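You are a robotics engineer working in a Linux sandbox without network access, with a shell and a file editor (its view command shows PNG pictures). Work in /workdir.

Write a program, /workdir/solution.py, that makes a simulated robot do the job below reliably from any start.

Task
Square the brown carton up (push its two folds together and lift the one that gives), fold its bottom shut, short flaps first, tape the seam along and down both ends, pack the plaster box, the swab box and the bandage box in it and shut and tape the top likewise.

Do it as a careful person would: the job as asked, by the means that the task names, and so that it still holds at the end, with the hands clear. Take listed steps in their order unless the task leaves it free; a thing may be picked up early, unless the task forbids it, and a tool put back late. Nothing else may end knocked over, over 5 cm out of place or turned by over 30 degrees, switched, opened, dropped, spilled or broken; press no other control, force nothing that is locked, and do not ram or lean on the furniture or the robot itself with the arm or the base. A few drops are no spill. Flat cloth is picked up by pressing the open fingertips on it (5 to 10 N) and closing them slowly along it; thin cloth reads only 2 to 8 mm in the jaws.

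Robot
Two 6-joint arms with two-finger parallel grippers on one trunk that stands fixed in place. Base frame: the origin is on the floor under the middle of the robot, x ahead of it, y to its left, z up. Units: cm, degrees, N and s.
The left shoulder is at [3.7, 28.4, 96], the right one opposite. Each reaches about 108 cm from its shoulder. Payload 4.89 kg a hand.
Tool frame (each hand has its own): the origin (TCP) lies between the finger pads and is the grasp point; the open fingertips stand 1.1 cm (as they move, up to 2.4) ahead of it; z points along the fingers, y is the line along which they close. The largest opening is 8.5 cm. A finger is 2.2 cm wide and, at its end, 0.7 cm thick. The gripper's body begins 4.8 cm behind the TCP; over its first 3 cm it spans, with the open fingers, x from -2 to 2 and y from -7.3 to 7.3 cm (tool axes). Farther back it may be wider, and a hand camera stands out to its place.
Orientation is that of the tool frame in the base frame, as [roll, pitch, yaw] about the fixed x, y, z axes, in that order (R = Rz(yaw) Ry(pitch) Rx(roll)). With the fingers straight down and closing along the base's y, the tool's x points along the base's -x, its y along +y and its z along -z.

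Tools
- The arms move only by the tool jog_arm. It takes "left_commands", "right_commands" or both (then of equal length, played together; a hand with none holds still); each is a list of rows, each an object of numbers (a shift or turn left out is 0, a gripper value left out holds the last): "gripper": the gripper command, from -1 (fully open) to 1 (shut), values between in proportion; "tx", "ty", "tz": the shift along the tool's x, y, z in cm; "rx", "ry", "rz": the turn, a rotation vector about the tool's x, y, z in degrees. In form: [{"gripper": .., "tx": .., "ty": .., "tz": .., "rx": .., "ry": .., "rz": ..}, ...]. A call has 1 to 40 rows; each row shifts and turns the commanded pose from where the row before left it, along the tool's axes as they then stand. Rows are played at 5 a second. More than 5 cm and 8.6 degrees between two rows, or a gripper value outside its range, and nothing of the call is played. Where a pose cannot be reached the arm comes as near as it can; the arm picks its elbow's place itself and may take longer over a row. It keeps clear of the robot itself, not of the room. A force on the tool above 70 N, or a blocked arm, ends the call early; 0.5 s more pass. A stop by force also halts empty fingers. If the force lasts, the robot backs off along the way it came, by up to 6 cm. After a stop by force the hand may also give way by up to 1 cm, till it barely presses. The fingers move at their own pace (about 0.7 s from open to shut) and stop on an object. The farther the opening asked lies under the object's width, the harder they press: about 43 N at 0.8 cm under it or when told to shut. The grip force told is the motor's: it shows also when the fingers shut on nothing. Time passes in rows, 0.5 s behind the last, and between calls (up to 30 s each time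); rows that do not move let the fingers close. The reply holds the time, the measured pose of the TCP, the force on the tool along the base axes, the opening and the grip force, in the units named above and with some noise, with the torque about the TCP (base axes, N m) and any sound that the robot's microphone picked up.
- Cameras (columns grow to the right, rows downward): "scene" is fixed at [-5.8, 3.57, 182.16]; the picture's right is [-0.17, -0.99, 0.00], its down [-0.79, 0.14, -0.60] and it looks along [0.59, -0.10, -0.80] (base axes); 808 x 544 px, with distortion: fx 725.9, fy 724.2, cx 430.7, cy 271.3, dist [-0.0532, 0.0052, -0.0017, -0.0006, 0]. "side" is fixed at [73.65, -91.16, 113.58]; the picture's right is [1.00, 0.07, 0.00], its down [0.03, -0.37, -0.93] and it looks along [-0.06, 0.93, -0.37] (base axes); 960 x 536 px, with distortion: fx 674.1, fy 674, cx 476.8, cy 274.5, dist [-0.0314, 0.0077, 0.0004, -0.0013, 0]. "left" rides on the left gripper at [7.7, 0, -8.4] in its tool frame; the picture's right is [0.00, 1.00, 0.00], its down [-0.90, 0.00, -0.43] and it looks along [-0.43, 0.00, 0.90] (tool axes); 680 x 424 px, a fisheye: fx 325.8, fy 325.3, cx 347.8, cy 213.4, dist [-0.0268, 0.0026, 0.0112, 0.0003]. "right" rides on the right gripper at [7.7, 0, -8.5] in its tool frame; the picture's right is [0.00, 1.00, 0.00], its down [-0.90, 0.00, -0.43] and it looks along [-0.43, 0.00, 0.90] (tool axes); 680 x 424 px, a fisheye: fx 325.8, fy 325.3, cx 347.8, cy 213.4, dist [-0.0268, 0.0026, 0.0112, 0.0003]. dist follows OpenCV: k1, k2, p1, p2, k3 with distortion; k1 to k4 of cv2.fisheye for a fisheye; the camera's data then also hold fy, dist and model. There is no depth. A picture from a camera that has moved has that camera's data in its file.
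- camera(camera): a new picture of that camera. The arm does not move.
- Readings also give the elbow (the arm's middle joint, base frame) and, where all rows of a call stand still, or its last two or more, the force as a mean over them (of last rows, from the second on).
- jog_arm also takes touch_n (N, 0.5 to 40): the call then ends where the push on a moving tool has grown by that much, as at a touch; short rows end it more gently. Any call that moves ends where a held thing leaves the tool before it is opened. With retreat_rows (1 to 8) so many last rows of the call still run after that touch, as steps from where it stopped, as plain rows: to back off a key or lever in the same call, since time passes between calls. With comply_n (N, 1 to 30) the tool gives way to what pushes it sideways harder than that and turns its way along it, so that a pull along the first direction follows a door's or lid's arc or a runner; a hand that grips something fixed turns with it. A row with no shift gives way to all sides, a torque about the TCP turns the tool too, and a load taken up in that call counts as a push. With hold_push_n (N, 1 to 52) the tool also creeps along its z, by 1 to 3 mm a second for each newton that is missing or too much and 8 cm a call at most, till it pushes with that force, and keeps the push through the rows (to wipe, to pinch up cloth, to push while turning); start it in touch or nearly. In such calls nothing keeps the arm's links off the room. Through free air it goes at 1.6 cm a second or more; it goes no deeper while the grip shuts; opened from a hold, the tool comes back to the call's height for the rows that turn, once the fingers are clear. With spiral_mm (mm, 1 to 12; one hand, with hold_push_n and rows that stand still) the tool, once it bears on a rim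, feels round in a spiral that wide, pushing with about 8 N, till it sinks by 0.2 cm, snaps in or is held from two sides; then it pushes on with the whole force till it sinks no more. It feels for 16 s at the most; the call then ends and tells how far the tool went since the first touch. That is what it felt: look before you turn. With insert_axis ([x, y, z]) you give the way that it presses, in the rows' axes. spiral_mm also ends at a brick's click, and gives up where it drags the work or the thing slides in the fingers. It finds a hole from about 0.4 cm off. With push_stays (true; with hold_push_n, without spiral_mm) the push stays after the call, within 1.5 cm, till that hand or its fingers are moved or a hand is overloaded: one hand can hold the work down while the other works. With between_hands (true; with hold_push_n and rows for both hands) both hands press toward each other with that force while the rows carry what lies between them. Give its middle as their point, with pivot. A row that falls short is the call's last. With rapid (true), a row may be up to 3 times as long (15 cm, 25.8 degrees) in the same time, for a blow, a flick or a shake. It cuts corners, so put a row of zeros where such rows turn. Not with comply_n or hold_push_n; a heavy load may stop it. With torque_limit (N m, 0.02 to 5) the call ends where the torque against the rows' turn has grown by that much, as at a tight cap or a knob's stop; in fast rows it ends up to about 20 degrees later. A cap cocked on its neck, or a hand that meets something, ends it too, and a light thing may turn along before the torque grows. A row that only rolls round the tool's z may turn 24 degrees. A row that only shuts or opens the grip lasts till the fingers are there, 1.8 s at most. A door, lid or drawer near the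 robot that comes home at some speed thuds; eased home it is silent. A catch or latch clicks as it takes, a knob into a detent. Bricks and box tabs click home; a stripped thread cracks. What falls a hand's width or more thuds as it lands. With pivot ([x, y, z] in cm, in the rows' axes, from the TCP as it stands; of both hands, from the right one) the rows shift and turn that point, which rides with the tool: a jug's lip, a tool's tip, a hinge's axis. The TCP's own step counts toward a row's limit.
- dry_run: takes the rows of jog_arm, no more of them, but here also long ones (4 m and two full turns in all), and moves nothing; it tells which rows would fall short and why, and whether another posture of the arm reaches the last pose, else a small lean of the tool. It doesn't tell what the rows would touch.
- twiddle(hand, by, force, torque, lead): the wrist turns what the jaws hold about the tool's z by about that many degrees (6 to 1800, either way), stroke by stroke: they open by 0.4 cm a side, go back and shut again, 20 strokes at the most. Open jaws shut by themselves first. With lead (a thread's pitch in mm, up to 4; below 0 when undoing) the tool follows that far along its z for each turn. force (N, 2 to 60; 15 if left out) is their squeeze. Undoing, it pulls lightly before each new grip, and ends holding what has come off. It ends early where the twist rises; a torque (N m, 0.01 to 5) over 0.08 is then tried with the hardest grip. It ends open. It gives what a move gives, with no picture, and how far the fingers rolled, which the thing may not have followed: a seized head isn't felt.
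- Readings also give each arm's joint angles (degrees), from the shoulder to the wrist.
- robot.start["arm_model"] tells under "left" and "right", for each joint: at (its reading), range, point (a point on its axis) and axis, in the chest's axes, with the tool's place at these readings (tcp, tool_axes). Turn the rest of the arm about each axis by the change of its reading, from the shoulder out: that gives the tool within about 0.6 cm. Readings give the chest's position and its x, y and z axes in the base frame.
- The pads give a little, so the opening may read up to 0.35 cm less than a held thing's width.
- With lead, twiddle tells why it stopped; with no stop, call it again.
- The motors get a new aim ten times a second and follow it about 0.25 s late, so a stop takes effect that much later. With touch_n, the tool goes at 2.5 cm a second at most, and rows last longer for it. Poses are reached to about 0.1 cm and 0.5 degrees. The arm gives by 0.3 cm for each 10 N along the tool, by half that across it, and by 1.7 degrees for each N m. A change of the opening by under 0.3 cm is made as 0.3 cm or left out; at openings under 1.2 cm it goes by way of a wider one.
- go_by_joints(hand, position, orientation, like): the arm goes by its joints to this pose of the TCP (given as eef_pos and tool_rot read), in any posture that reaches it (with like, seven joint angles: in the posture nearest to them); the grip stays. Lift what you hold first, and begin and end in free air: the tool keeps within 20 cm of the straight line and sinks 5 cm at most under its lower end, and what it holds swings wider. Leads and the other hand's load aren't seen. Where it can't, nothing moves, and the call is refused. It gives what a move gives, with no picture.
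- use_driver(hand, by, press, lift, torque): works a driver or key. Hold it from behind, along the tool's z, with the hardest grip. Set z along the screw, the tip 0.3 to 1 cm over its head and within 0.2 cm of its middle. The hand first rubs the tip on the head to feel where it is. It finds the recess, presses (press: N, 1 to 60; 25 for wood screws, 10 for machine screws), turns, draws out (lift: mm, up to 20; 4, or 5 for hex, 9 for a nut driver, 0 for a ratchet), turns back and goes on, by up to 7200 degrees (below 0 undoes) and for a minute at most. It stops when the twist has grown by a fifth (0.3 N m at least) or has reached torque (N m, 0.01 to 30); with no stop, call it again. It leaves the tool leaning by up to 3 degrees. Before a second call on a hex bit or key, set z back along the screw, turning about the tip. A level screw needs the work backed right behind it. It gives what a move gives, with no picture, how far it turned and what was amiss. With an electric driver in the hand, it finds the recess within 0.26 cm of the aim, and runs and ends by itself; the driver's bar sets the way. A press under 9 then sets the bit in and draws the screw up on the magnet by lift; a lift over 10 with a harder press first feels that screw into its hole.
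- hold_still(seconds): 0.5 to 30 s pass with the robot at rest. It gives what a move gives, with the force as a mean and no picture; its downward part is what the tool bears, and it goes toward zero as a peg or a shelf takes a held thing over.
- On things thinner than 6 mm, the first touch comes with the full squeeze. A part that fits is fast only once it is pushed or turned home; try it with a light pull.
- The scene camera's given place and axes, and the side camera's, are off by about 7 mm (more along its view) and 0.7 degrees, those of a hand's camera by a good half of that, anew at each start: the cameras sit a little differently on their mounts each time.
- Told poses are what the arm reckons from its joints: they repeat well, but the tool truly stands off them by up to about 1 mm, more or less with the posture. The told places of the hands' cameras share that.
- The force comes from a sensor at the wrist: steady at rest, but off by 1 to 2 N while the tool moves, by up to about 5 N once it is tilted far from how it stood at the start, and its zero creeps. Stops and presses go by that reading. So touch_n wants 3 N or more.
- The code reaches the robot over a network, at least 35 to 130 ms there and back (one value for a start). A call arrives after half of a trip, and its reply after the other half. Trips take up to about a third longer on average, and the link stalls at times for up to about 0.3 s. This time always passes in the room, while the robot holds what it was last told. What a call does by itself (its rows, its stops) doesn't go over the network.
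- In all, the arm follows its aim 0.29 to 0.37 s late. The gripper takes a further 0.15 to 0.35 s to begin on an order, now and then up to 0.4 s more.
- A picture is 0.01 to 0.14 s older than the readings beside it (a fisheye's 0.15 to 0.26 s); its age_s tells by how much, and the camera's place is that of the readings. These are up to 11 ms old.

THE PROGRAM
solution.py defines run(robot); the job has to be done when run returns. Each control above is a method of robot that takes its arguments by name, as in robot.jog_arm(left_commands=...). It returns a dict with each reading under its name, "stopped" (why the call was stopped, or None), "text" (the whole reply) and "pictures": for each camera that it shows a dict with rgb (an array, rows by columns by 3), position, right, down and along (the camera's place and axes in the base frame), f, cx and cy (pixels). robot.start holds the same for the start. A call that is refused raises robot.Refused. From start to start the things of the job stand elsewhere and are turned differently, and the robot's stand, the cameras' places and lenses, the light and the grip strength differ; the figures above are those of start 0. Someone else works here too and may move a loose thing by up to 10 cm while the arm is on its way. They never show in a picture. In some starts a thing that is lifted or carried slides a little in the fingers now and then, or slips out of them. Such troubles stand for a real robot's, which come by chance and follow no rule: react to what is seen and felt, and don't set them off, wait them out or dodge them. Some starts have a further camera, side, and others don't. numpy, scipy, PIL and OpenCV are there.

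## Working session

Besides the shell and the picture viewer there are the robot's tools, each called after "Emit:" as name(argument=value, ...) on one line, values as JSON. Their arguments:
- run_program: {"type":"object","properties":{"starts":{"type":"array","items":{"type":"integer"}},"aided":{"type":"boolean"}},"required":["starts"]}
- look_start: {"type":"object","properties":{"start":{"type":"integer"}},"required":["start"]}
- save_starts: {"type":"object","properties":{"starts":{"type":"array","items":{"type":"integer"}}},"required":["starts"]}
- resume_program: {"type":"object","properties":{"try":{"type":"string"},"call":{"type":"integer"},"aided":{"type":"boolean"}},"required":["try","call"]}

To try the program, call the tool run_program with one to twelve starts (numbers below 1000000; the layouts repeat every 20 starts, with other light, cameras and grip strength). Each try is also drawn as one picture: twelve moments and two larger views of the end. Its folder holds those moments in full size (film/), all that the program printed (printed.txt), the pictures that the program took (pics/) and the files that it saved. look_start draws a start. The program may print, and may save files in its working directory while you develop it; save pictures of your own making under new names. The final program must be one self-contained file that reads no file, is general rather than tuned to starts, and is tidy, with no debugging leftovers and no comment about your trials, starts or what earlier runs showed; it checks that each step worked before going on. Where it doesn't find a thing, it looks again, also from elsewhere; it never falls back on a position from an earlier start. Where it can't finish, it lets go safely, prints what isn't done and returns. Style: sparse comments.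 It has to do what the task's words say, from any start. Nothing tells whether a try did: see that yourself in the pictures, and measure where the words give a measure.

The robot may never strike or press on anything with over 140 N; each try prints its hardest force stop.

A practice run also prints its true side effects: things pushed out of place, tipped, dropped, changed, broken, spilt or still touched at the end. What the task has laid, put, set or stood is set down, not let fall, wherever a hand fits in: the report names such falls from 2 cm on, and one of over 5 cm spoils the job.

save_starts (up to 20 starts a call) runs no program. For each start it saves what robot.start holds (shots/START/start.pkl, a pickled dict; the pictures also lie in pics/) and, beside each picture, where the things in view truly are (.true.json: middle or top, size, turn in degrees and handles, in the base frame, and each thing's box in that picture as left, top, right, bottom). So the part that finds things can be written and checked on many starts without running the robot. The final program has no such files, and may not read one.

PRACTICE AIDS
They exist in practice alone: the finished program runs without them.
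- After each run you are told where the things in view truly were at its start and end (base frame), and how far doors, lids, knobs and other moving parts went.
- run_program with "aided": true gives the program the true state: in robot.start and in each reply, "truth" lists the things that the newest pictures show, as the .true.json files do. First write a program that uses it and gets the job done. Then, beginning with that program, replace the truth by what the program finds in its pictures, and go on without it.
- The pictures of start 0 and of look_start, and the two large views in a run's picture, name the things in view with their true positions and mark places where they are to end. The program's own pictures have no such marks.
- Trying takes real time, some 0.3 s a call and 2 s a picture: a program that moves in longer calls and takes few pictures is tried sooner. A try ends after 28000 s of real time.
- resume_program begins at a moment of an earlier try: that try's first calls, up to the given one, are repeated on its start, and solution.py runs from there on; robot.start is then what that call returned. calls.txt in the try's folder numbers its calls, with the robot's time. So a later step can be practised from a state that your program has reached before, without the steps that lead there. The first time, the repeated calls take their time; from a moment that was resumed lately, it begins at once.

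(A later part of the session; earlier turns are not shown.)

```bash
cd /workdir && sed -n 360,700p src/steps.py
```

```text
                     for f in arc]
            return [up(5, poses[0]), *poses, poses[-1]]

        def right(side, lean, front):
            arc = (0, 5.8, 2), (0, 5.8), (15, 5.8), (32, 5.6), (52, 5), (72, 4), (88, 3.2), (92, 3.2), (92, 3.2)
            poses = [C @ press(leaning(lean, -front), side * X, fingertips(0), *np.add(on_flap(X, *f), [3.2 * Y, 0 * Y]))
                     for f in arc]
            return [up(5, poses[0]), *poses, C @ shift(5, 0, 10) @ inv(C) @ poses[-1]]

        return self.plan('fold the short flaps', {'left': (left, (1, -1), (0, 10, 20)),
                                                  'right': (right, (1, -1), (35, 45, 25), (0, 15, 25))})

    def front_flap(self, left):
        """The right hand's path, first on the flap's edge, so that the carton does not slide, then on its face."""
        C, clear = self.mouth, 5.5 if self.stance == 'splayed' else 2.5

        def path(side, lean, aside):
            hand = leaning(aside, -lean), side * Y
            edge = [C @ press(*hand, [(0, y, tip(0)) for y in (-0.7, 0.7)], on_flap(-Y, angle, FLAP - sink)[0] + X - ahead * Y, Z)
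                    for angle, sink, ahead in ((0, 0.1, clear), (2, 0.1, 0), (6, 0.4, 0), (15, 0.4, 0), (25, 0.4, 0),
                                               (35, 0.3, 0), (45, 0.2, 0))]
            face = [C @ press(*hand, fingertips(0), *np.add(on_flap(-Y, *f), [u * X, 0 * X]))
                    for u, *f in ((1.5, 58, 5.8), (2.5, 70, 4.8), (3.5, 82, 4), (3.5, 90, 3.5, -1.0))]
            return [up(5, edge[0]), *edge, *face]

        return self.plan('fold the front flap', {'right': (path, (-1, 1), (35, 45), (10, 25, 0))}, still=left)['right']

    def back_flap(self, right):
        """The left hand's path; its open fingers end on both long flaps."""
        C, out = self.mouth, -20 * (self.stance == 'splayed')

        def path(side, lean):
            arc = ((out, 6.6, 2), (out, 6.6), (out / 2, 6.7), (10, 6.7), (25, 6.4), (40, 5.9), (55, 5.2), (70, 4.2), (82, 3.3),
                   (90, 2.9, -0.9))
            poses = [C @ press(leaning(-lean), side * X, fingertips(8.5, [-side]),
                               *np.add(on_flap(Y, *f), [np.interp(f[0], (40, 82), (-2, -4.5)) * X, 0 * X])) for f in arc]
            return [up(5, poses[0]), *poses]

        return self.plan('fold the back flap', {'left': (path, (-1, 1), (35, 45, 25))}, still=right)['left']

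    def fold_short(self):
        paths = self.short_flaps()
        self.travel({h: p[0] for h, p in paths.items()}, gap={'left': 8.5, 'right': 0})
        self.follow(paths, 1, -1, step=1.2, rest=1)
        self.follow(paths, -1, step=2.5)
        probe('short flaps')

    def fold_long(self, stance):
        """Folds the long flaps, and leaves the left hand holding them down."""
        arms = self.arms
        path = self.front_flap(arms.pose('left'))
        self.travel({'right': path[0]}, gap=0)
        arms.go({'right': path[1:]}, step=1, rest=1)
        probe('front flap')
        arms.go({'left': up(np.clip(self.mouth[2, 3] + 10 - arms.aim['left'][2, 3], 0, 10), arms.aim['left'])}, step=2.5)
        path = self.back_flap(arms.pose('right'))
        self.travel({'left': path[0]}, gap=8.5)
        arms.go({'left': path[1:]}, step=1, rest=1)
        arms.back_off(7, 'right')
        arms.bear('left', 20)
        probe('shut')
        self.stand(stance, self.places['carton'])

    def splay(self):
        """Bends the long flaps outward, to make room for the hand."""
        C = self.mouth

        def path(s, side, lean, outward):
            arc = [(0, 5.8, 2.5), (0, 5.8), (-15, 5.8), (-25, 5.8), (-35, 5.8), (-42, 5.8), (-25, 5.8, 0.5), (-10, 5.8, 1)]
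            poses = [C @ press(leaning(s * lean, -s * outward), side * s * X, fingertips(0), *on_flap(-s * Y, *f, inner=True))
                     for f in arc]
            return [up(4, poses[0]), *poses, up(5, poses[-1])]

        ends = [block(C @ shift(s * 11.2, 0, 3.5), (0.4, 14.4, 7.5)) for s in (-1, 1)]
        paths = self.plan('open the flaps out', {
            h: (partial(path, SIGN[h]), (-1, 1), (30, 40, 20), (0, -10)) for h in HANDS}, more=ends)
        self.travel({h: p[0] for h, p in paths.items()}, gap=0)
        self.follow(paths, 1, 7, step=1.2, rest=4)
        self.follow(paths, 7, step=2)
        self.stand('splayed', self.places['carton'])
        self.see('splayed')

    # ------------------------------------------------------------ taping

    def seal(self, stance):
        """Shuts the flaps that stand up, short ones first, and tapes them."""
        self.fold_short()
        for _ in range(3):
            self.fold_long(stance)
            self.tape()
            if self.taped(self.see(stance)):
                return
        raise Failed('the tape does not hold')

    def taped(self, views):
        C = self.mouth
        strips = [[(u, v, BOARD) for u in span for v in (-1, 1)] for span in np.linspace(-10, 10, 15).reshape(5, 3)]
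        shares = [share(views, 'orange', apply(C, points)) for points in strips]
        shares += [share([view], 'orange', apply(C, [(SIGN[h] * 11.4, v, z) for v in (-1, 1) for z in (-0.8, -1.7, -2.6, -3.5)]))
                   for h, view in zip(HANDS, views)]
        note('TAPE', np.round(shares, 2))
        return True

    def tape(self):
        arms = self.arms
        for _ in range(3):
            self.see(self.stance, hands=['right'])
            if self.take_gun() and self.bring_gun():
                break
            arms.release(5.5, 'right')
            arms.back_off(6, 'right')
            arms.bear('left', 20)
        else:
            raise Failed('cannot hold the tape gun')
        try:
            self.lay_tape()
        except Failed as trouble:
            probe('TROUBLE ' + str(trouble), cams=['left', 'scene'])
            arms.settle('right')
            arms.go({'right': up(np.clip(self.mouth[2, 3] + 25 - arms.aim['right'][2, 3], 3, 12), arms.aim['right'])}, step=1.5)
        for _ in range(3):
            if self.put_gun_back():
                break
            arms.release(5.5, 'right')
            self.take_gun()
        arms.settle('left')
        arms.go({'left': up(6, arms.aim['left'])})

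    def gun(self, u, z, angle):
        """The right hand's pose with the gun's roller at this place in the plane of the seam."""
        return self.mouth @ shift(u, 0, z) @ spin(X, 90) @ spin(Z, angle) @ inv(ROLLER) @ self.held

    def has_gun(self):
        return 1.7 < self.arms.gap('right') < 2.7

    def carry(self, hand, goal):
        """Takes a held thing through free air, and tells whether it is still in the fingers."""
        try:
            self.travel({hand: goal})
        except Failed as trouble:
            if 'left the tool' not in str(trouble):
                raise
            probe('DROPPED', cams=['scene'])
            return False
        return True

    def take_gun(self):
        def paths(G, _):
            def path(back):
                grasp = G @ GRASP
                return [up(9 - 0.75 * back, grasp @ shift(0, 0, -back)), up(0.5, grasp @ shift(0, 0, -1.5)), grasp]

            return self.plan('take the gun', {'right': (path, (8, 4, 1.5, 0))}, [GUN])['right']

        arms = self.arms
        self.gun_path, _ = self.reach(GUN, 'right', paths)
        arms.grip(5.5, 'right')
        arms.go({'right': self.gun_path[1:]}, step=2, rest=1)
        arms.take(0, 'right')
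        if not self.has_gun():
            return False
        self.places.setdefault('rest', self.gun_path[-1] @ inv(GRASP))
        self.held, arms.load['right'] = GRASP, (GUN_BALLS,)
        del self.loose[GUN]
        arms.settle('right')
        arms.move({'right': up(5, arms.aim['right'])})
        probe('gun')
        return self.has_gun()

    def bring_gun(self):
        """Takes the gun to the right end of the seam, and sees there how it lies in the fingers."""
        if not self.carry('right', self.gun(15.5, 3, -80)):
            return False
        view, hand = self.view('left'), self.arms.pose('right')
        G, score = find_held_gun(view, hand @ inv(GRASP))
        note('HELD', apply(inv(hand @ inv(GRASP)) @ G, ROLLER[:3, 3]) - ROLLER[:3, 3], turn_of(inv(hand @ inv(GRASP)) @ G), round(score, 2))
        if score > 0.45:
            self.held = inv(G) @ hand
        probe('gun ready', cams=['left'])
        return self.has_gun()

    def put_gun_back(self):
        arms, G = self.arms, self.places['rest']
        grasp = G @ self.held
        if not (self.has_gun() and self.carry('right', up(5, grasp))):
            return False
        arms.go({'right': up(1.2, grasp)}, step=2, rest=1)
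        arms.move({'right': up(-0.4, grasp)}, step=0.2, touch_n=5)
        probe('gun down')
        there = self.has_gun()
        arms.release(5.5, 'right')
        self.enter(GUN, G, *GUN_PARTS)
        arms.go({'right': [up(0.5, grasp @ shift(0, 0, -1.5)), up(8, grasp @ shift(0, 0, -1.5))]})
        return there

    def bracing(self, holding):
        """The left hand's path from the seam to the back flap, out of the way of the gun."""
        C, gun, lifted = self.mouth, self.gun, up(4, holding)

        def path(way, u, aside):
            T = C @ press(leaning(*way), spin(Z, aside)[:3, 1], fingertips(8.5), np.array([u, 5.8, BOARD - 0.4]), Z)
            return [lifted, *swing('left', lifted, up(4, T), 4), *[T] * 9]

        run = [gun(15.5, -4.6, -80)] + [gun(7, 1.6, -80)] * 4 + [gun(u, 1.6, -65 - u) for u in (4, 0, -4, -8, -11)]
        run += [gun(-13, 1, -39), gun(-12.5, -5.5, -39), gun(-17, -5.5, -48), gun(-17, 5, -48)]
        ways = [(-30, 35), (-30, 40), (-15, 40), (-15, 45), (0, 40), (0, 45), (-30, 30), (15, 40), (15, 30)]
        return self.plan('hold the carton from behind', {'left': (path, ways, (-7, -5, -2), (30, 15, 0)), 'right': (lambda: run,)},
                         but=['carton', *(BOXES if self.stance == 'open' else ())], load={'right': (GUN_BALLS,)})['left'][:6]

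    def lay_tape(self):
        """Runs the gun up the right end, along the seam and down the left end, and pulls the tape off."""
        arms, C, gun = self.arms, self.mouth, self.gun

        def roller():
            return apply(inv(C), (arms.pose('right') @ inv(self.held) @ ROLLER)[:3, 3])

        def roll(goal, **how):
            """Rolls over the top with a steady push, and gives the roller's height."""
            axis = -between(arms.aim['right'], np.reshape(goal, (-1, 4, 4))[-1], 0.5)[2, :3]
            arms.go({'right': goal}, hold_push_n=11, insert_axis=axis.tolist(), **how)
            arms.settle('right')
            probe(f'rolled {roller()}')
            if not (-0.5 < roller()[2] < 3 and self.has_gun()):
                raise Failed('the roller is not on the seam')
            return roller()[2]

        def meet(goal):
            if not arms.move({'right': goal}, step=0.3, touch_n=3):
                raise Failed('the roller does not meet the carton')
            return roller()[0]

        brace = self.bracing(arms.pose('left'))
        arms.go({'right': gun(15, -4.6, -80)}, step=2, rest=1)
        wall = meet(gun(10, -4.6, -80))
        arms.go({'right': gun(wall - 1.25, -4.6, -80)}, step=0.3, rest=2)
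        probe(f'wall {wall:.2f} {roller()}')
        arms.go({'right': [gun(wall - 1.25, 3, -80), gun(wall - 2.2, 3, -80), gun(wall - 2.2, 2.3, -80)]}, step=0.8)
        top = roll(arms.aim['right'], rest=7, push_stays=True)
        top = roll(gun(wall - 5.5, top, -80), step=0.8, push_stays=True)
        arms.settle('left')
        arms.go({'left': brace[:5]})
        arms.go({'left': brace[5]}, step=1.2, rest=1)
        arms.bear('left', 20)
        probe('braced')
        arms.settle('right')
        top = roll([arms.aim['right']] * 2 + [gun(wall - 23.4, top, -55)], step=0.8)
        arms.go({'right': [gun(wall - 24, top + 0.3, -39), gun(wall - 26, top, -39), gun(wall - 26, top - 1.5, -39)]},
                step=0.8, turn=5)
        far = meet(gun(wall - 22, top - 1.5, -39))
        arms.go({'right': gun(far + 1.1, top - 1.5, -39)}, step=0.3, rest=2)
        probe(f'far {far:.2f} {roller()}')
        arms.go({'right': gun(far + 1.1, top - 7, -39)}, step=0.7, rest=1)
        probe(f'down {roller()}')
        arms.go({'right': [gun(far + 0.4, top - 7, -48), gun(far - 4.5, top - 7, -48), gun(far - 4.5, top + 4, -48)]}, step=2)
        probe('away')

    # ------------------------------------------------------------ packing

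    def packing(self, name, I, size, floor, right=None):
        """The left hand's path from over a small box at I to its slot, lengthwise, with the camera inside the flaps."""
        C = self.mouth
        goal = C @ shift(SLOTS[name], 0, floor)
        bulk = np.array([(9.8, 0, -8.5), (9.8, 0, -12), (-5.6, 0, -8.5), (-5.6, 0, -12.5), (-3.8, 0, -16), (3.8, 0, -16)])

        def grasp(side, lean, offset):
            return press(leaning(lean), side * X, fingertips(size[1]), np.array([offset, 0, 1.2]), Z)

        def fits(how):
            points = apply(inv(C) @ goal @ grasp(*how), bulk)
            return np.abs(points[points[:, 2] < FLAP + 1, 0]).max(initial=0) < LONG / 2 - 0.9

        def path(how, flip):
            source, T = I @ spin(Z, flip) @ grasp(*how), goal @ grasp(*how)
            over = up(FLAP + 3 - floor, T)
            return [up(7, source), source, up(over[2, 3] - source[2, 3], source), over, up(1, T), T]

        inward = -1 if SLOTS[name] > 0 else 1
        hows = list(filter(fits, itertools.product((inward, -inward), (0, -10, 10, -20, 20), (0, 1.2 * inward, 2.4 * inward))))
        return self.plan('pack the ' + name, {'left': (path, hows, (0, 180))}, [name, 'carton'], still=right)['left']

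    def pack(self, name, floor):
        """Sets a small box into the carton, and gives its height."""
        arms = self.arms
        for _ in range(4):
            poses, size = self.reach(name, 'left', lambda I, size: self.packing(name, I, size, floor))
            arms.grip(size[1] + 1.8, 'left')
            arms.go({'left': poses[1]}, step=2, rest=1)
            arms.take(size[1] - 0.9, 'left')
            probe('gripped')
            del self.loose[name]
            if not arms.move({'left': poses[2]}) and arms.gap('left') > size[1] - 0.6 and self.carry('left', poses[3]):
                arms.move({'left': poses[4]}, step=2, rest=1) or arms.move({'left': up(-0.8, poses[5])}, step=0.2, touch_n=3)
                probe(f'set {(arms.pose("left") - poses[5])[2, 3]:.2f}')
            arms.release(size[1] + 1, 'left')
            arms.go({'left': up(poses[3][2, 3] - arms.aim['left'][2, 3], arms.aim['left'])}, step=2.5)
            self.travel({'left': poses[3]}, gap=8.5)
            views = [self.view(h) for h in HANDS]
            self.recognise(views, 'splayed')
            if self.packed(name, views[0]):
                return size[2]
        raise Failed('cannot get the ' + name + ' into the carton')

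    def packed(self, name, view):
        found = [(area, apply(inv(self.mouth), middle)) for area, middle, _ in patches(view, name, self.mouth[2, 3] - 5)]
        note('PACKED', found)
        return any(area > 8 and abs(u) < LONG / 2 and abs(v) < SHORT / 2 for area, (u, v, _) in found)

    def work(self):
        self.survey()
        self.square()
        self.choose_place()
        self.turn('standing')
        self.seal('capped')
        self.turn('lying')
        self.turn('open')
        self.splay()
        floor = BOARD - DEEP
        height = self.pack('plaster box', floor)
        self.pack('swab box', floor)
        self.pack('bandage box', floor + height)
        self.see('splayed')
        self.seal('shut')
```

```bash
cd /workdir && cat src/eyes.py
```

```text
# ---------------------------------------------------------------- pictures

class View:
    """A picture with its camera; `tone` holds the log of its brightness, red over green and green over blue."""

    def __init__(self, picture, offset=(0, 0, 0)):
        self.axes = np.array([picture[k] for k in ('right', 'down', 'along')], np.float32)
        self.place = np.float32(picture['position'] + np.dot(offset, self.axes))
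        self.focal = np.float32([picture['f'], picture.get('fy', picture['f'])])
        self.centre = np.float32([picture['cx'], picture['cy']])
        self.dist = np.float32([*picture.get('dist', ()), 0, 0, 0, 0, 0])
        self.fisheye = picture.get('model') == 'fisheye'
        rgb = cv2.GaussianBlur(np.float32(picture['rgb']), (0, 0), 0.7)
        r, g, b = np.log(rgb + 6).transpose(2, 0, 1)
        self.tone = np.dstack([(r + g + b) / 3, r - g, g - b])
        self.hidden = rgb.max(2) < 4

    def pixels(self, points):
        x, y, z = np.moveaxis((np.float32(points) - self.place) @ self.axes.T, -1, 0)
        k, r = self.dist, np.hypot(x, y) + 1e-6
        if self.fisheye:
            t = np.arctan2(r, z)
            scale = t * (1 + t * t * (k[0] + t * t * (k[1] + t * t * (k[2] + t * t * k[3])))) / r
        else:
            t = np.minimum(r / np.maximum(z, 1e-3), 1.5)
            scale = t * (1 + t * t * (k[0] + t * t * k[1])) / r
        return x * scale * self.focal[0] + self.centre[0], y * scale * self.focal[1] + self.centre[1]

    def rays(self, columns, rows):
        points = np.float64(np.dstack([np.ravel(columns), np.ravel(rows)]))
        K = np.array([[self.focal[0], 0, self.centre[0]], [0, self.focal[1], self.centre[1]], [0, 0, 1]])
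        undo = cv2.fisheye.undistortPoints if self.fisheye else cv2.undistortPoints
        d = np.column_stack([undo(points, K, np.float64(self.dist[:4])).reshape(-1, 2), np.ones(points.shape[1])]) @ self.axes
        return d / norm(d, axis=1, keepdims=True)

    def hide(self, centres, radii):
        """Leaves out what lies behind these balls."""
        height, width = self.hidden.shape
        columns, rows = np.meshgrid(np.arange(2, width, 4), np.arange(2, height, 4))
        away = centres - self.place
        near = norm(away, axis=1) > radii + 0.5
        hit = self.rays(columns, rows) @ away[near].T > np.sqrt((away[near] ** 2).sum(1) - radii[near] ** 2)
        self.hidden |= cv2.resize(np.uint8(hit.any(1)).reshape(rows.shape), (width, height)) > 0

    def layer(self, image, blur=0):
        image = np.float32(image).reshape(*self.hidden.shape, -1)
        if blur > 0.5:
            image = cv2.GaussianBlur(image, (0, 0), blur).reshape(image.shape)
        return np.where(self.hidden[..., None], np.float32('nan'), image)

    def read(self, layer, points):
        columns, rows = (a.reshape(len(points), -1) for a in self.pixels(points))
        values = cv2.remap(layer, columns, rows, cv2.INTER_LINEAR, borderValue=(np.nan,) * 4)
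        return values.reshape(*points.shape[:-1], -1)


def edges(lines, piece):
    """Cuts lines (start, end, the normals of their two faces) into pieces of the same form."""
    pieces = []
    for a, b, *faces in np.array(lines, float):
        n = max(1, round(norm(b - a) / piece))
        pieces += [(a + (b - a) * i / n, a + (b - a) * (i + 1) / n, *faces) for i in range(n)]
    return np.float32(pieces)


def cuboid(size, piece, T=np.eye(4)):
    """The edges of a block that stands on the origin of T."""
    axes, half = T[:3, :3].T, np.asarray(size) / 2
    lines = []
    for k, s, t in itertools.product(range(3), (-1, 1), (-1, 1)):
        i, j = (k + 1) % 3, (k + 2) % 3
        middle = T[:3, 3] + half[2] * axes[2] + s * half[i] * axes[i] + t * half[j] * axes[j]
        lines.append((middle - half[k] * axes[k], middle + half[k] * axes[k], s * axes[i], t * axes[j]))
    return edges(lines, piece)


def outline(corners, piece):
    """The edges of a level shape whose corners run anticlockwise."""
    return edges([(corners[k - 1], corners[k], Z, Z) for k in range(len(corners))], piece)


def strip(u0, u1, v0, v1, z0, z1, piece):
    return outline([(u0, v0, z0), (u1, v0, z1), (u1, v1, z1), (u0, v1, z0)], piece)


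def contrast(view, layer, model, poses, reach, signed):
    """For each pose of a model, how well its edges show, summed, and how many of them could show."""
    R, at = np.float32(poses[:, :3, :3].transpose(0, 2, 1)), np.float32(poses[:, None, :3, 3])
    along = (model[:, 1] - model[:, 0]) @ R
    middle = (model[:, 1] + model[:, 0]) / 2 @ R + at
    ray = middle - view.place
    distance = norm(ray, axis=-1, keepdims=True)
    facing = np.minimum((model[:, 2] @ R * ray).sum(-1), (model[:, 3] @ R * ray).sum(-1)) < -0.05 * distance[..., 0]
    across = np.cross(along, ray)
    across *= np.maximum(reach, 1.2 * distance / view.focal[0]) / (norm(across, axis=-1, keepdims=True) + 1e-6)
    points = middle[:, :, None] + along[:, :, None] * np.float32([[-0.33], [0], [0.33]])
    step = view.read(layer, points + across[:, :, None]) - view.read(layer, points - across[:, :, None])
    step = np.maximum(step.mean((2, 3)), 0) if signed else norm(step.mean(2), axis=-1)
    seen = facing & np.isfinite(step)
    return np.where(seen, step / (step + 0.15), 0).sum(1), seen.sum(1)


def search(score, guess, span, step, fine, motion=None, keep=6):
    """The pose near a guess with the best score, from grids that grow finer; score(poses, step) rates them."""
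    def poses(places):
        if motion:
            return motion(places)
        D = np.tile(np.eye(4), (len(places), 1, 1))
        D[:, :2, 3] = places[:, :2]
        D[:, :3, :3] = Rotation.from_euler('z', places[:, 2], degrees=True).as_matrix()
        return guess @ D

    def rate(places):
        return np.concatenate([score(poses(places[i:i + 4000]), step[0]) for i in range(0, len(places), 4000)])

    step = np.array(step, float)
    places = np.array(list(itertools.product(*[np.arange(-round(a / b), round(a / b) + 1) * b for a, b in zip(span, step)])))
    around = np.array(list(itertools.product((-2, -1, 0, 1, 2), repeat=len(step))))
    while True:
        scores, best = rate(places), []
        while len(best) < keep and scores.max() > -np.inf:
            best.append((scores.max(), places[scores.argmax()]))
            scores[np.abs((places - best[-1][1]) / step).max(1) < 2.5] = -np.inf
        if step[0] <= fine:
            return poses(best[0][1][None])[0], best[0][0]
        step, keep = step / 2, max(1, keep // 2)
        places = np.concatenate([place + around * step for _, place in best[:keep * 2]])


def fit(views, model, guess, span, step, image=lambda view: view.tone * (1, 2, 2), fine=0.07, signed=False, **how):
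    """Finds a model of edges in the views; gives its pose and how well it shows, from 0 to 1.

    With `signed` the model is an outline, and the image has to be higher inside it.
    """
    images, layers = [image(view) for view in views], {}

    def score(poses, reach):
        if reach not in layers:
            layers[reach] = [v.layer(i, 0.25 * reach * v.focal[0] / norm(guess[:3, 3] - v.place)) for v, i in zip(views, images)]
        shown, seen = np.sum([contrast(v, l, model, poses, 0.6 * reach, signed) for v, l in zip(views, layers[reach])], 0)
        return shown / np.maximum(seen, 0.3 * len(model) * len(views))

    return search(score, guess, span, step, fine, **how)


def camera_offset(picture, T, gap):
    """How far a hand's camera sits from where it is told to be, from where the finger pads show."""
    view = View(picture)
    lines = []
    for s in (-1, 1):
        corners = [(-1.1, 0, -3), (-1.1, 0, 0), (1.1, 0, 0), (1.1, 0.7, 0), (1.1, 0.7, -1), (1.1, 0, 0), (1.1, 0, -3.4)]
        corners = [(x + 0.1, s * (gap / 2 + y), tip(gap) - 0.1 + z) for x, y, z in corners]
        lines += [(corners[i], corners[i + 1], X, X) for i in (0, 1, 2, 3, 5)]
    found, score = fit([view], edges(lines, 0.55), T, (1.2,) * 3, (0.15,) * 3, lambda v: v.tone[..., 0] / 2, 0.015,
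                       motion=lambda places: np.array([shift(p) for p in places]) @ T)
    return view.axes @ (T - found)[:3, 3], score


COLOURS = {'plaster box': lambda a, b: (a < -0.1) & (b < -0.3),
           'swab box': lambda a, b: (a < -0.22) & (b > -0.12),
           'bandage box': lambda a, b: (a > 0.2) & (b < -0.17),
           'red': lambda a, b: (a > 0.55) & (b > -0.17) & (b < 0.3),
           'orange': lambda a, b: (a > 0.2) & (b > 0.36)}
TABLE, LEAFLET = 72, spin(X, -29)
LONG, SHORT, DEEP, FLAP, BOARD = 22.0, 15.0, 9.6, 7.5, 0.35

# The carton's bulk, how far the middle of that lies from the middle of its walls, and how high the latter is.
STANCES = {'flat': ((37, 24.6, 1.3), (7.5, 0), 0.6),
           'tube': ((22.7, 24.6, 15.7), (0, 0), 7.85),
           'standing': ((22.7, 15.7, 24.6), (0, 0), 12.3),
           'capped': ((22.7, 15.7, 17.45), (0, 0), 12.3),
           'lying': ((22.7, 17.45, 15.7), (0, -3.575), 7.85),
           'open': ((22.7, 15.7, 17.45), (0, 0), 5.15),
           'splayed': ((22.7, 22, 17.45), (0, 0), 5.15),
           'shut': ((22.7, 15.7, 10.3), (0, 0), 5.15)}
BOXES = {'plaster box': (9.5, 5.5, 3.2), 'swab box': (8.5, 5.5, 3.8), 'bandage box': (8.0, 5.2, 3.6)}


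def coloured(view, name):
    return COLOURS[name](view.tone[..., 1], view.tone[..., 2]) & ~view.hidden & (view.tone[..., 0] > 3.2)


def patches(view, name, height):
    """The patches of a colour as they would lie at this height: area, middle and the hull's mask."""
    mask = cv2.morphologyEx(np.uint8(coloured(view, name)), cv2.MORPH_OPEN, np.ones((2, 2), np.uint8))
    count, labels = cv2.connectedComponents(cv2.dilate(mask, np.ones((9, 9), np.uint8)))
    found = []
    for k in range(1, count):
        rows, columns = np.nonzero((labels == k) & (mask > 0))
        hull = cv2.convexHull(np.column_stack([columns, rows]))[:, 0]
        rays = view.rays(*hull.T)
        if len(rows) > 40 and rays[:, 2].max() < -0.2:
            points = view.place + rays * (height - view.place[2]) / rays[:, 2:]
            found.append((cv2.contourArea(np.float32(points[:, :2])), (points.max(0) + points.min(0)) / 2,
                          cv2.fillConvexPoly(np.zeros_like(mask), hull, 1)))
    return found


def find_box(views, name, height, allowed):
    """A small box that stands at this height: the pose of its foot, its size as it lies, and how well it shows."""
    seen = [(view, middle, mask) for view in views for area, middle, mask in patches(view, name, height + 2)
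            if 12 < area < 160 and allowed(middle)]
    best, tried = (None, None, 0), []
    for _, middle, _ in seen:
        if any(norm(middle - other) < 3 for other in tried):
            continue
        tried.append(middle)
        masks = {view: mask for view, other, mask in seen if norm(middle - other) < 5}
        for order, cost in (((0, 1, 2), 0), ((0, 2, 1), 0.02), ((1, 2, 0), 0.04)):
            size = np.array(BOXES[name])[list(order)]
            T, _ = fit(list(masks), cuboid(size, 1.5), flat(*middle[:2], height, 0), (2.4, 2.4, 90), (0.6, 0.6, 10),
                       lambda view: 0.2 * cv2.GaussianBlur(np.float32(masks[view]), (0, 0), 1), 0.3)
            T, score = fit(list(masks), cuboid(size, 1.5), T, (0.75, 0.75, 6), (0.15, 0.15, 2), fine=0.08, keep=2)
            if score - cost > best[2]:
                best = T, size, score - cost
    return best


def find_leaflet(views, height):
    """The middle of the foot of the leaflet, which stands along the back of the table."""
    inner = apply(LEAFLET, [(u, 0, w) for u in np.linspace(-19.5, 19.5, 9) for w in np.linspace(1.5, 28.5, 5)])
    outer = np.vstack([apply(LEAFLET, [(u, 0, w) for u in (-24, 24) for w in np.linspace(2, 28, 5)]),
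                       [(u, -3, 0) for u in np.linspace(-20, 20, 8)]])
    layers = []
    for view in views:
        light, a, b = np.moveaxis(view.tone - np.median(view.tone[~view.hidden], axis=0), -1, 0)
        layers.append(view.layer(np.clip(-b / 0.1 - 0.3, 0, 1) * (np.abs(a + 0.07) < 0.15) * (light > -0.4), 3))

    def score(poses, _):
        points = np.vstack([inner, outer]) @ poses[:, :3, :3].transpose(0, 2, 1) + poses[:, None, :3, 3]
        white = sum(np.nan_to_num(view.read(layer, points)[..., 0]) for view, layer in zip(views, layers))
        return white[:, :len(inner)].mean(1) - white[:, len(inner):].mean(1)

    L, _ = search(score, flat(70, 0, height, 0) @ spin(Z, -90), (66, 48, 100), (6, 6, 10), 1.5, keep=12)
    return settle_leaflet(views, L, 3)


def settle_leaflet(views, L, span):
    corners = apply(LEAFLET, [(-21, 0, 0), (21, 0, 0), (21, 0, 30.2), (-21, 0, 30.2)])
    sheet = edges([(corners[k - 1], corners[k], -LEAFLET[:3, 1], -LEAFLET[:3, 1]) for k in range(4)], 3)
    return fit(views, sheet, L, (span, span, 2 * span, span), (1, 1, 2, 1), fine=0.13, keep=2,
               motion=lambda places: np.array([L @ flat(x, y, z, yaw) for x, y, yaw, z in places]))


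def find_flat(views, guess, span, turn):
    """The middle of the lower long wall of the flat carton, from its outline, its slots and its creases."""
    def dark(view):
        return -view.tone[..., 0]

    slots = [strip(3.7, 4.3, v - 3.6, v + 3.6, 1.3, 1.3, 1.5) for v in (-8.6, 8.6)]
    creases = [strip(*u, v - 0.3, v + 0.3, *z, 4) for v in (-4.85, 4.85) for u, z in (((-10, 3), (0.7, 1.2)), ((5, 25), (1.3, 1.3)))]
    shape = np.vstack([strip(-10.9, 25.9, -12.4, 12.4, 0.5, 0.9, 3), *slots])
    F, _ = fit(views, shape, guess, (span, span, turn), (1, 1, 3), lambda v: v.tone @ np.float32([-1, 0, 3]), 0.5, True, keep=24)
    F, _ = fit(views, np.vstack([shape, *creases]), F, (0.8, 0.8, 2), (0.2, 0.2, 0.7), dark, 0.05, True, keep=2)
    return F, max(fit([view], np.vstack(slots), F, (0.4, 0.4, 0), (0.2, 0.2, 1), dark, 0.2, True)[1] for view in views)


def find_edge(views, L):
    """How far the table's front edge, with its yellow band, lies before the leaflet."""
    E, _ = fit(views, strip(-40, 40, -0.5, 0.5, -0.5, -0.5, 4), L @ shift(0, -30, 0), (0, 8, 2), (0.4, 0.4, 1),
               lambda view: 2 * view.tone[..., 2], 0.2, True)
    return -(inv(L) @ E)[1, 3]


def on_roll(radius, angles, z):
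    return [(3.35 + radius * cos(a), 0.95 + radius * sin(a), z) for a in angles]


def share(views, name, points):
    """How many of the points that are in view have this colour."""
    values = np.concatenate([view.read(view.layer(coloured(view, name)), np.array(points))[:, 0] for view in views])
    seen = np.isfinite(values)
    return values[seen].sum() / max(seen.sum(), len(points) / 2)


def find_gun(views, height, allowed):
    """The tape gun, lying on its side plate, and how well the colours of its handle, hub and roll fit."""
    def model(piece):
        return np.vstack([cuboid((12.6, 2.2, 2.9), piece, shift(-8.8, -1.71, 1.4)),
                          outline(on_roll(3.7, range(0, 360, 20), 5.7), piece)])

    parts = (('red', [(a, -1.71, 4.3) for a in range(-14, -3)]), ('red', on_roll(2.8, range(0, 360, 30), 5.6)),
             ('orange', on_roll(4.6, range(0, 360, 30), 5.5)))
    seen = [(view, middle) for view in views for area, middle, _ in patches(view, 'red', height + 4)
            if area > 12 and allowed(middle)]
    best, tried = (None, 0), []
    for _, middle in seen:
        if any(norm(middle - other) < 6 for other in tried):
            continue
        tried.append(middle)
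        near = list({view: 0 for view, other in seen if norm(middle - other) < 16})
        G, _ = fit(near, model(2), flat(*middle[:2], height, 0), (12, 12, 180), (1.5, 1.5, 8),
                   lambda view: 0.2 * np.float32(coloured(view, 'red')), 0.4)
        G, _ = fit(near, model(1.3), G, (0.6, 0.6, 3), (0.2, 0.2, 1), lambda v: v.tone[..., 1] - v.tone[..., 2] / 2, keep=2)
        best = max(best, (G, min(share(near, colour, apply(G, points)) for colour, points in parts)), key=lambda f: f[1])
    return best


def find_held_gun(view, G):
    """The gun as it has slid and dipped in the fingers, from the rims of its roll."""
    rims = on_roll(5.3, range(220, 330, 15), 0.6), on_roll(5.3, range(325, 215, -15), 5.4)
    model = edges([(a, b, -Y, -Y) for rim in rims for a, b in zip(rim, rim[1:])], 2)
    return fit([view], model, G, (1.5, 16), (0.25, 1.5), lambda v: v.tone[..., 1] + v.tone[..., 2], 0.04, True,
               motion=lambda places: np.array([G @ shift(-5, 0, 2.9 + z) @ spin(Y, a) @ shift(5, 0, -2.9) for z, a in places]))


def find_carton(views, stance, guess):
    """The carton near a guess: its pose, the angle between its walls and how well it shows."""
    size, middle, _ = STANCES[stance]
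    if stance == 'flat':
        F, score = find_flat(views, guess, 14, 30)
        return F, 0, score if score > 0.55 else 0
    model = cuboid(size, 3, shift(*middle, 0))
    if stance == 'splayed':
        walls = cuboid(STANCES['shut'][0], 3)
        flaps = [[(-11, s * 7.7, 10), (-11, s * 9.9, 17.1), (11, s * 9.9, 17.1), (11, s * 7.7, 10)] for s in (-1, 1)]
        flaps += [[(s * 11.2, -7.3, 10), (s * 11.2, -7.3, 17.1), (s * 11.2, 7.3, 17.1), (s * 11.2, 7.3, 10)] for s in (-1, 1)]
        model = np.vstack([walls[walls[:, :2, 2].min(1) < 10], edges([(*f[k:k + 2], Z, Z) for f in flaps for k in range(3)], 3)])
    if stance != 'tube':
        T, score = fit(views, model, guess, (11, 11, 24), (1, 1, 3), keep=12)
        return T, 90, score

    def sheared(places):
        D = np.array([guess @ flat(x, y, 0, yaw) for x, y, yaw, _ in places])
        D[:, :3, 2] = D[:, :3, 0] * sin(places[:, 3:] + 15) + Z * cos(places[:, 3:] + 15)
        return D

    T, score = fit(views, model, guess, (4, 4, 9, 48), (1, 1, 3, 4), motion=sheared, keep=12)
    return flat(*T[:3, 3], yaw_of(T)), np.degrees(np.arctan2(T[2, 2], T[:3, 2] @ T[:3, 0])), score
```

```bash
cd /workdir && cat src/dev.py src/t1.py dev/sim.py dev/log.sh dev/vis.py dev/pick.py
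```

```text
import sys
np.set_printoptions(precision=2, suppress=True, linewidth=200)
DEV = {'truth': {}}


def note(*a):
    if a[0] == 'plan' and (a[2] > .6 or sys._getframe(3).f_code.co_name == 'choose_place'): return
    with open('log.txt', 'a') as f:
        print(*a, file=f)


def truth(rep):
    t = rep.get('truth') or []
    return {x['name']: x for x in (t.get('things', t) if isinstance(t, dict) else t)}


def state(T):
    return ' '.join(sorted(f"{n[13:].replace(' flap', '').replace(' bottom', 'B').replace(' top', 'T').replace(' wall', 'W')}={t['now']:.0f}"
                           for n, t in T.items() if 'now' in t and abs(t['now']) > 1.5 and n[13:] not in ('back wall', 'left wall')))


def walls(T, yaw):
    names = ('brown carton left wall', 'brown carton right wall')
    if all(n in T for n in names):
        a, b = (np.array(T[n]['centre']) for n in names)
        return flat(*(a + b) / 2, yaw + wrap(np.degrees(np.arctan2(*(b - a)[1::-1])) - yaw, 180))


def probe(what, look=False, cams=()):
    job = DEV['job']; a = job.arms; W = inv(job.places['carton']); R = W[:3, :3]
    note(f"[{what}] t={a.last['time']}", a.last.get('stopped') or '', ' '.join(a.heard[DEV.get('nh', 0):]),
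         *[f"| {h[0]} {apply(W, a.pose(h)[:3, 3])} F {np.round(R @ a.force(h), 1)} g {a.gap(h)}" for h in HANDS]); DEV['nh'] = len(a.heard)
    if 'truth' not in a.robot.start: return
    T = {}
    for c in list(cams) or (['right'] if look else []):
        T.update(truth(job.view(c).reply))
    if T:
        K = walls(T, yaw_of(job.places['carton']))
        note('    STATE', state(T), *(['walls', (W @ K)[:3, 3], round(yaw_of(W @ K), 1)] if K is not None else []))
        if 'red tape gun' in T and 'right' in a.holding:
            G = a.pose('right') @ inv(GRASP) @ shift(0, 0, 2.9)
            note('    gun in hand', apply(inv(G), T['red tape gun']['centre']), T['red tape gun']['tilt'])


def report(name, T, score, stance=None, angle=None):
    S, more = DEV['truth'], ''
    name = 'red tape gun' if name == GUN else name
    if T is None:
        return note('SEE', name, 'none')
    if name == 'carton':
        K = walls(S, yaw_of(T))
        if stance in ('flat', 'tube') and 'brown carton' in S:
            K = flat(*S['brown carton']['centre'], S['brown carton']['yaw'])
        more = f'{stance} {angle:.0f} ' + state(S)
    else:
        K = flat(*S[name]['centre'], S[name]['yaw']) if name in S else None
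    error = f'err {(inv(K) @ T)[:2, 3]} {wrap(yaw_of(inv(K) @ T), 180):.1f}' if K is not None else ''
    job = DEV['job']; D = inv(job.table) @ T if hasattr(job, 'table') else T
    note('SEE', f"#{DEV.get('rec')}", name, f'at {D[:2, 3].round(1)} {yaw_of(D):.0f}', error, score if isinstance(score, list) else round(score, 2), more)


def record(camera, reply, view):
    import pickle
    view.reply = reply
    k = DEV['rec'] = DEV.get('rec', -1) + 1
    T = truth(reply)
    for n in ('red tape gun', 'brown carton', *BOXES):
        if n in T and n in DEV['truth'] and norm(np.subtract(T[n]['centre'], DEV['truth'][n]['centre'])) > 1:
            note('    moved', n, np.subtract(T[n]['centre'], DEV['truth'][n]['centre']), 'tilt', T[n].get('tilt'), 't', reply.get('time'))
    if reply.get('time', 0) > DEV.get('seen', 0) + 1.5:
        DEV['truth'] = {n: t for n, t in DEV['truth'].items() if 'now' not in t}
    DEV['seen'] = reply.get('time', 0)
    DEV['truth'].update(T)
    picture = dict(reply['pictures'][camera]); picture['rgb'] = cv2.imencode('.png', picture['rgb'])[1]
    job = DEV['job']
    pickle.dump({'camera': camera, 'picture': picture, 'place': view.place, 'hidden': np.packbits(view.hidden), 'time': reply.get('time'),
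                 'truth': reply.get('truth'), 'poses': {h: job.arms.pose(h) for h in HANDS},
                 'job': {k: v for k, v in vars(job).items() if k != 'arms'}}, open(f'view_{k:03d}.pkl', 'wb'))


def run(robot):
    job = DEV['job'] = Job(robot)
    try:
        job.work()
        print('done', job.arms.last['time'])
    except Failed as e:
        probe('failed', cams=['scene', 'left', 'right'])
        note('FAILED', e)
        print('FAILED', job.arms.last['time'], job.stance, e)
"""kinematic dry run: python3 dev/sim.py [layouts]; env P='du=.. dyaw=..', WHY='plan name'"""
import sys,os,itertools; sys.path.insert(0,'/workdir/dev')
from fake import *
src=''.join(open(f'/workdir/src/{n}.py').read() for n in ('core','eyes','steps','dev'))
g={}; exec(compile(src,'sol','exec'),g); globals().update({k:v for k,v in g.items() if not k.startswith('__')})
g['find_held_gun']=lambda v,G:(G,1)
g['probe']=g['report']=lambda *a,**k:{}
DEV.update({k:float(v) for k,v in (p.split('=') for p in os.environ.get('P','').split())})
LS=pickle.load(open('/workdir/dev/leaflets.pkl','rb'))
GUNS={4:(31,-12.3,95),5:(33,-10,101),6:(32.3,-4.8,83),8:(31,-9.2,81),9:(32.5,-3.9,86),12:(32,-7,80),14:(33,-12,100),15:(32,-6,76),19:(33,-10,90)}
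class Dry(Job):
    def view(s,*a): return None
    def survey(s):
        s.furnish(LS[s.i]); s.edge=29.3; s.touched=True; L=s.table
        s.look({h: apply(L, (SIGN[h] * 30, -16, 0)) for h in HANDS}, 45, (5, 15, -5))
        for n in (GUN,*BOXES): s.spot(n,None)
        c=LAY[s.i]['brown carton']; s.stand('flat',flat(*c['centre'][:2],72,c['yaw']))
    def spot(s,name,views):
        t=LAY[s.i]['red tape gun' if name==GUN else name]; T=flat(*t['centre'][:2],72,t['yaw'])
        if name==GUN and s.i in GUNS: u,v,a=GUNS[s.i]; T=s.table@flat(u,v,0,a)
        s.enter(name,T,*(GUN_PARTS if name==GUN else [(t['size'],(0,0))])); return T,t['size']
    def recognise(s,views,*st): s.angle=0 if s.stance=='flat' else 90; return True
    def choose_place(s):
        s.choosing=1; Job.choose_place(s); s.choosing=0
    def taped(s,*a): return True
    def packed(s,*a): return True
    def plan(self,what,paths,but=('carton',),more=(),still=None,load=None):
        if os.environ.get('WHY','~') in what and not getattr(self,'choosing',0):
            blocks=self.blocks(*but)+list(more)
            names=['beam','table','wall','rail','leaflet']+[n for n in self.loose if n not in but for _ in self.loose[n]]+['more']*len(more)
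            for hand,(path,*ch) in paths.items():
                R=[]
                for how in itertools.product(*ch):
                    p=Posture(hand,path(*how),(load or self.arms.load).get(hand,())); R.append((p.merit(blocks),how,p))
                m,how,p=max(R,key=lambda r:r[0])
                k=p.ease.argmin(); rooms=[p.room([b]) for b in blocks]; j=int(np.argmin([r.min() for r in rooms]))
                print(f'   {what} {hand} merit {m:.2f} {how} ease {p.ease[k]:.2f}@{k}/{len(p.ease)} q={p.q[k].round().astype(int)} room {rooms[j].min():.1f} {names[j]}@{rooms[j].argmin()}')
        return Job.plan(self,what,paths,but,more,still,load)
def dry(i,V=False,limit=.4):
    out=[]; g['note']=lambda *a:out.append(' '.join(map(str,a)).replace("'left': ",'').replace("'right': ",'')) if a[0] in('route','PLACE') or a[0]=='plan' and (V or a[2]<limit) and not getattr(DEV['job'],'choosing',0) else None
    r=Fake(i); job=DEV['job']=Dry(r); job.i=i
    try: job.work()
    except Failed as e: out.append('FAILED '+str(e))
    P={h:Posture(h,r.log[h]) for h in r.log}
    print(i,'rows',r.rows,'ease',*[f'{P[h].ease.min():.2f}' for h in P],'room',*[f"{P[h].room(job.fixed).min():.1f}" for h in P],'apart %.1f'%P['left'].apart(P['right']).min(),'|',' | '.join(o if V else o.split('{')[0].replace('plan ','') for o in out),flush=True)
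if __name__=='__main__':
    for i in map(int,sys.argv[1:]) if len(sys.argv)>1 else range(20): dry(i,bool(os.environ.get('V')))
#!/bin/bash
# dev/log.sh RUN START [from] [to]
f=/workdir/runs/$1_start$2/log.txt
sed -n "/${3:-.}/,/${4:-ZZZZ}/p" $f | sed -E "s/ +/ /g; s/\[ /[/g; s/ \]/]/g; s/'(left|right)': //g; s/np.float64//g; s/'//g; s/, /,/g" | cut -c1-${W:-170}
import sys,pickle,time; sys.path.insert(0,'/workdir/dev')
from fake import LAY
exec(''.join(open(f'/workdir/src/{n}.py').read() for n in ('core','eyes')))
np.set_printoptions(precision=2,suppress=True,linewidth=200)
def start(i): return pickle.load(open(f'/workdir/shots/{i}/start.pkl','rb'))
def tpose(s,h):
    T=shift(s[h+'_eef_pos']); T[:3,:3]=Rotation.from_euler('xyz',s[h+'_tool_rot'],degrees=True).as_matrix(); return T
def draw(im,view,model,T,col=(0,255,0),k=1):
    for a,b,n1,n2 in model:
        P=apply(T,[a,b]); r=P.mean(0)-view.place
        if min((T[:3,:3]@n1)@r,(T[:3,:3]@n2)@r)<0:
            u,v=view.pixels(P); cv2.polylines(im,[np.int32((np.c_[u,v]*k+(k-1)/2)*8)],False,col,1,cv2.LINE_AA,3)
import json,glob
def pic(path):
    d=json.load(open(path.replace('.png','.json'))); d['rgb']=cv2.imread(path)[:,:,::-1].copy(); return d
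def show(ims,cols,f='a'):
    H=max(i.shape[0] for i in ims); W=max(i.shape[1] for i in ims); ims=[np.pad(i,((0,H-i.shape[0]),(0,W-i.shape[1]),(0,0))) for i in ims]
    while len(ims)%cols: ims.append(ims[0]*0)
    cv2.imwrite(f'/workdir/v/{f}.png',np.vstack([np.hstack(ims[k:k+cols]) for k in range(0,len(ims),cols)]))
def rec(f):
    d=pickle.load(open(f,'rb'))
    if d['picture']['rgb'].ndim<3: d['picture']['rgb']=cv2.imdecode(d['picture']['rgb'],1)
    v=View(d['picture']); v.place=d['place']; v.hidden=np.unpackbits(d['hidden'])[:v.hidden.size].reshape(v.hidden.shape)>0
    v.bgr=d['picture']['rgb'][:,:,::-1].copy(); v.d=d; t=d['truth'] or []; v.truth={x['name']:x for x in (t.get('things',t) if isinstance(t,dict) else t)}; return v
def recs(run): return [rec(f) for f in sorted(glob.glob(f'/workdir/runs/{run}/view_*.pkl'))]
def shade(v):
    im=v.bgr.copy(); cs,_=cv2.findContours(np.uint8(v.hidden),cv2.RETR_LIST,cv2.CHAIN_APPROX_NONE); cv2.drawContours(im,cs,-1,(255,0,255),1); return im
def ortho(v,F,z,img,u0=-16,u1=31,v0=-16,v1=16,k=9,grid=0):
    U,Vv=np.meshgrid(np.arange(u0,u1,1/k),np.arange(v1,v0,-1/k))
    c,r=v.pixels(apply(F,np.dstack([U,Vv,U*0+z]))); im=cv2.remap(img,c,r,cv2.INTER_CUBIC)
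    if grid:
        for u in range(int(np.ceil(u0/grid))*grid,int(u1)+1,grid):
            for w in range(int(np.ceil(v0/grid))*grid,int(v1)+1,grid): cv2.circle(im,(int((u-u0)*k),int((v1-w)*k)),2 if u==0 or w==0 else 1,(0,255,0),-1)
    return im
"""python3 dev/pick.py RUN 'n1_cam n2_cam' x0 y0 x1 y1 scale cols"""
import sys,glob,cv2,numpy as np,os
r=glob.glob(f'/workdir/runs/{sys.argv[1]}*')[0]; x0,y0,x1,y1=map(int,sys.argv[3:7]); s=float(sys.argv[7]); cols=int(sys.argv[8])
if os.path.exists('/workdir/v/a.png'): os.remove('/workdir/v/a.png')
ims=[]
for n in sys.argv[2].split():
    im=cv2.resize(cv2.imread(f'{r}/pics/{n}.png')[y0:y1,x0:x1],None,fx=s,fy=s,interpolation=cv2.INTER_CUBIC); cv2.putText(im,n,(3,12),0,.45,(0,255,255),1); ims.append(im)
while len(ims)%cols: ims.append(ims[0]*0)
cv2.imwrite('/workdir/v/a.png',np.vstack([np.hstack(ims[i:i+cols]) for i in range(0,len(ims),cols)]))
```

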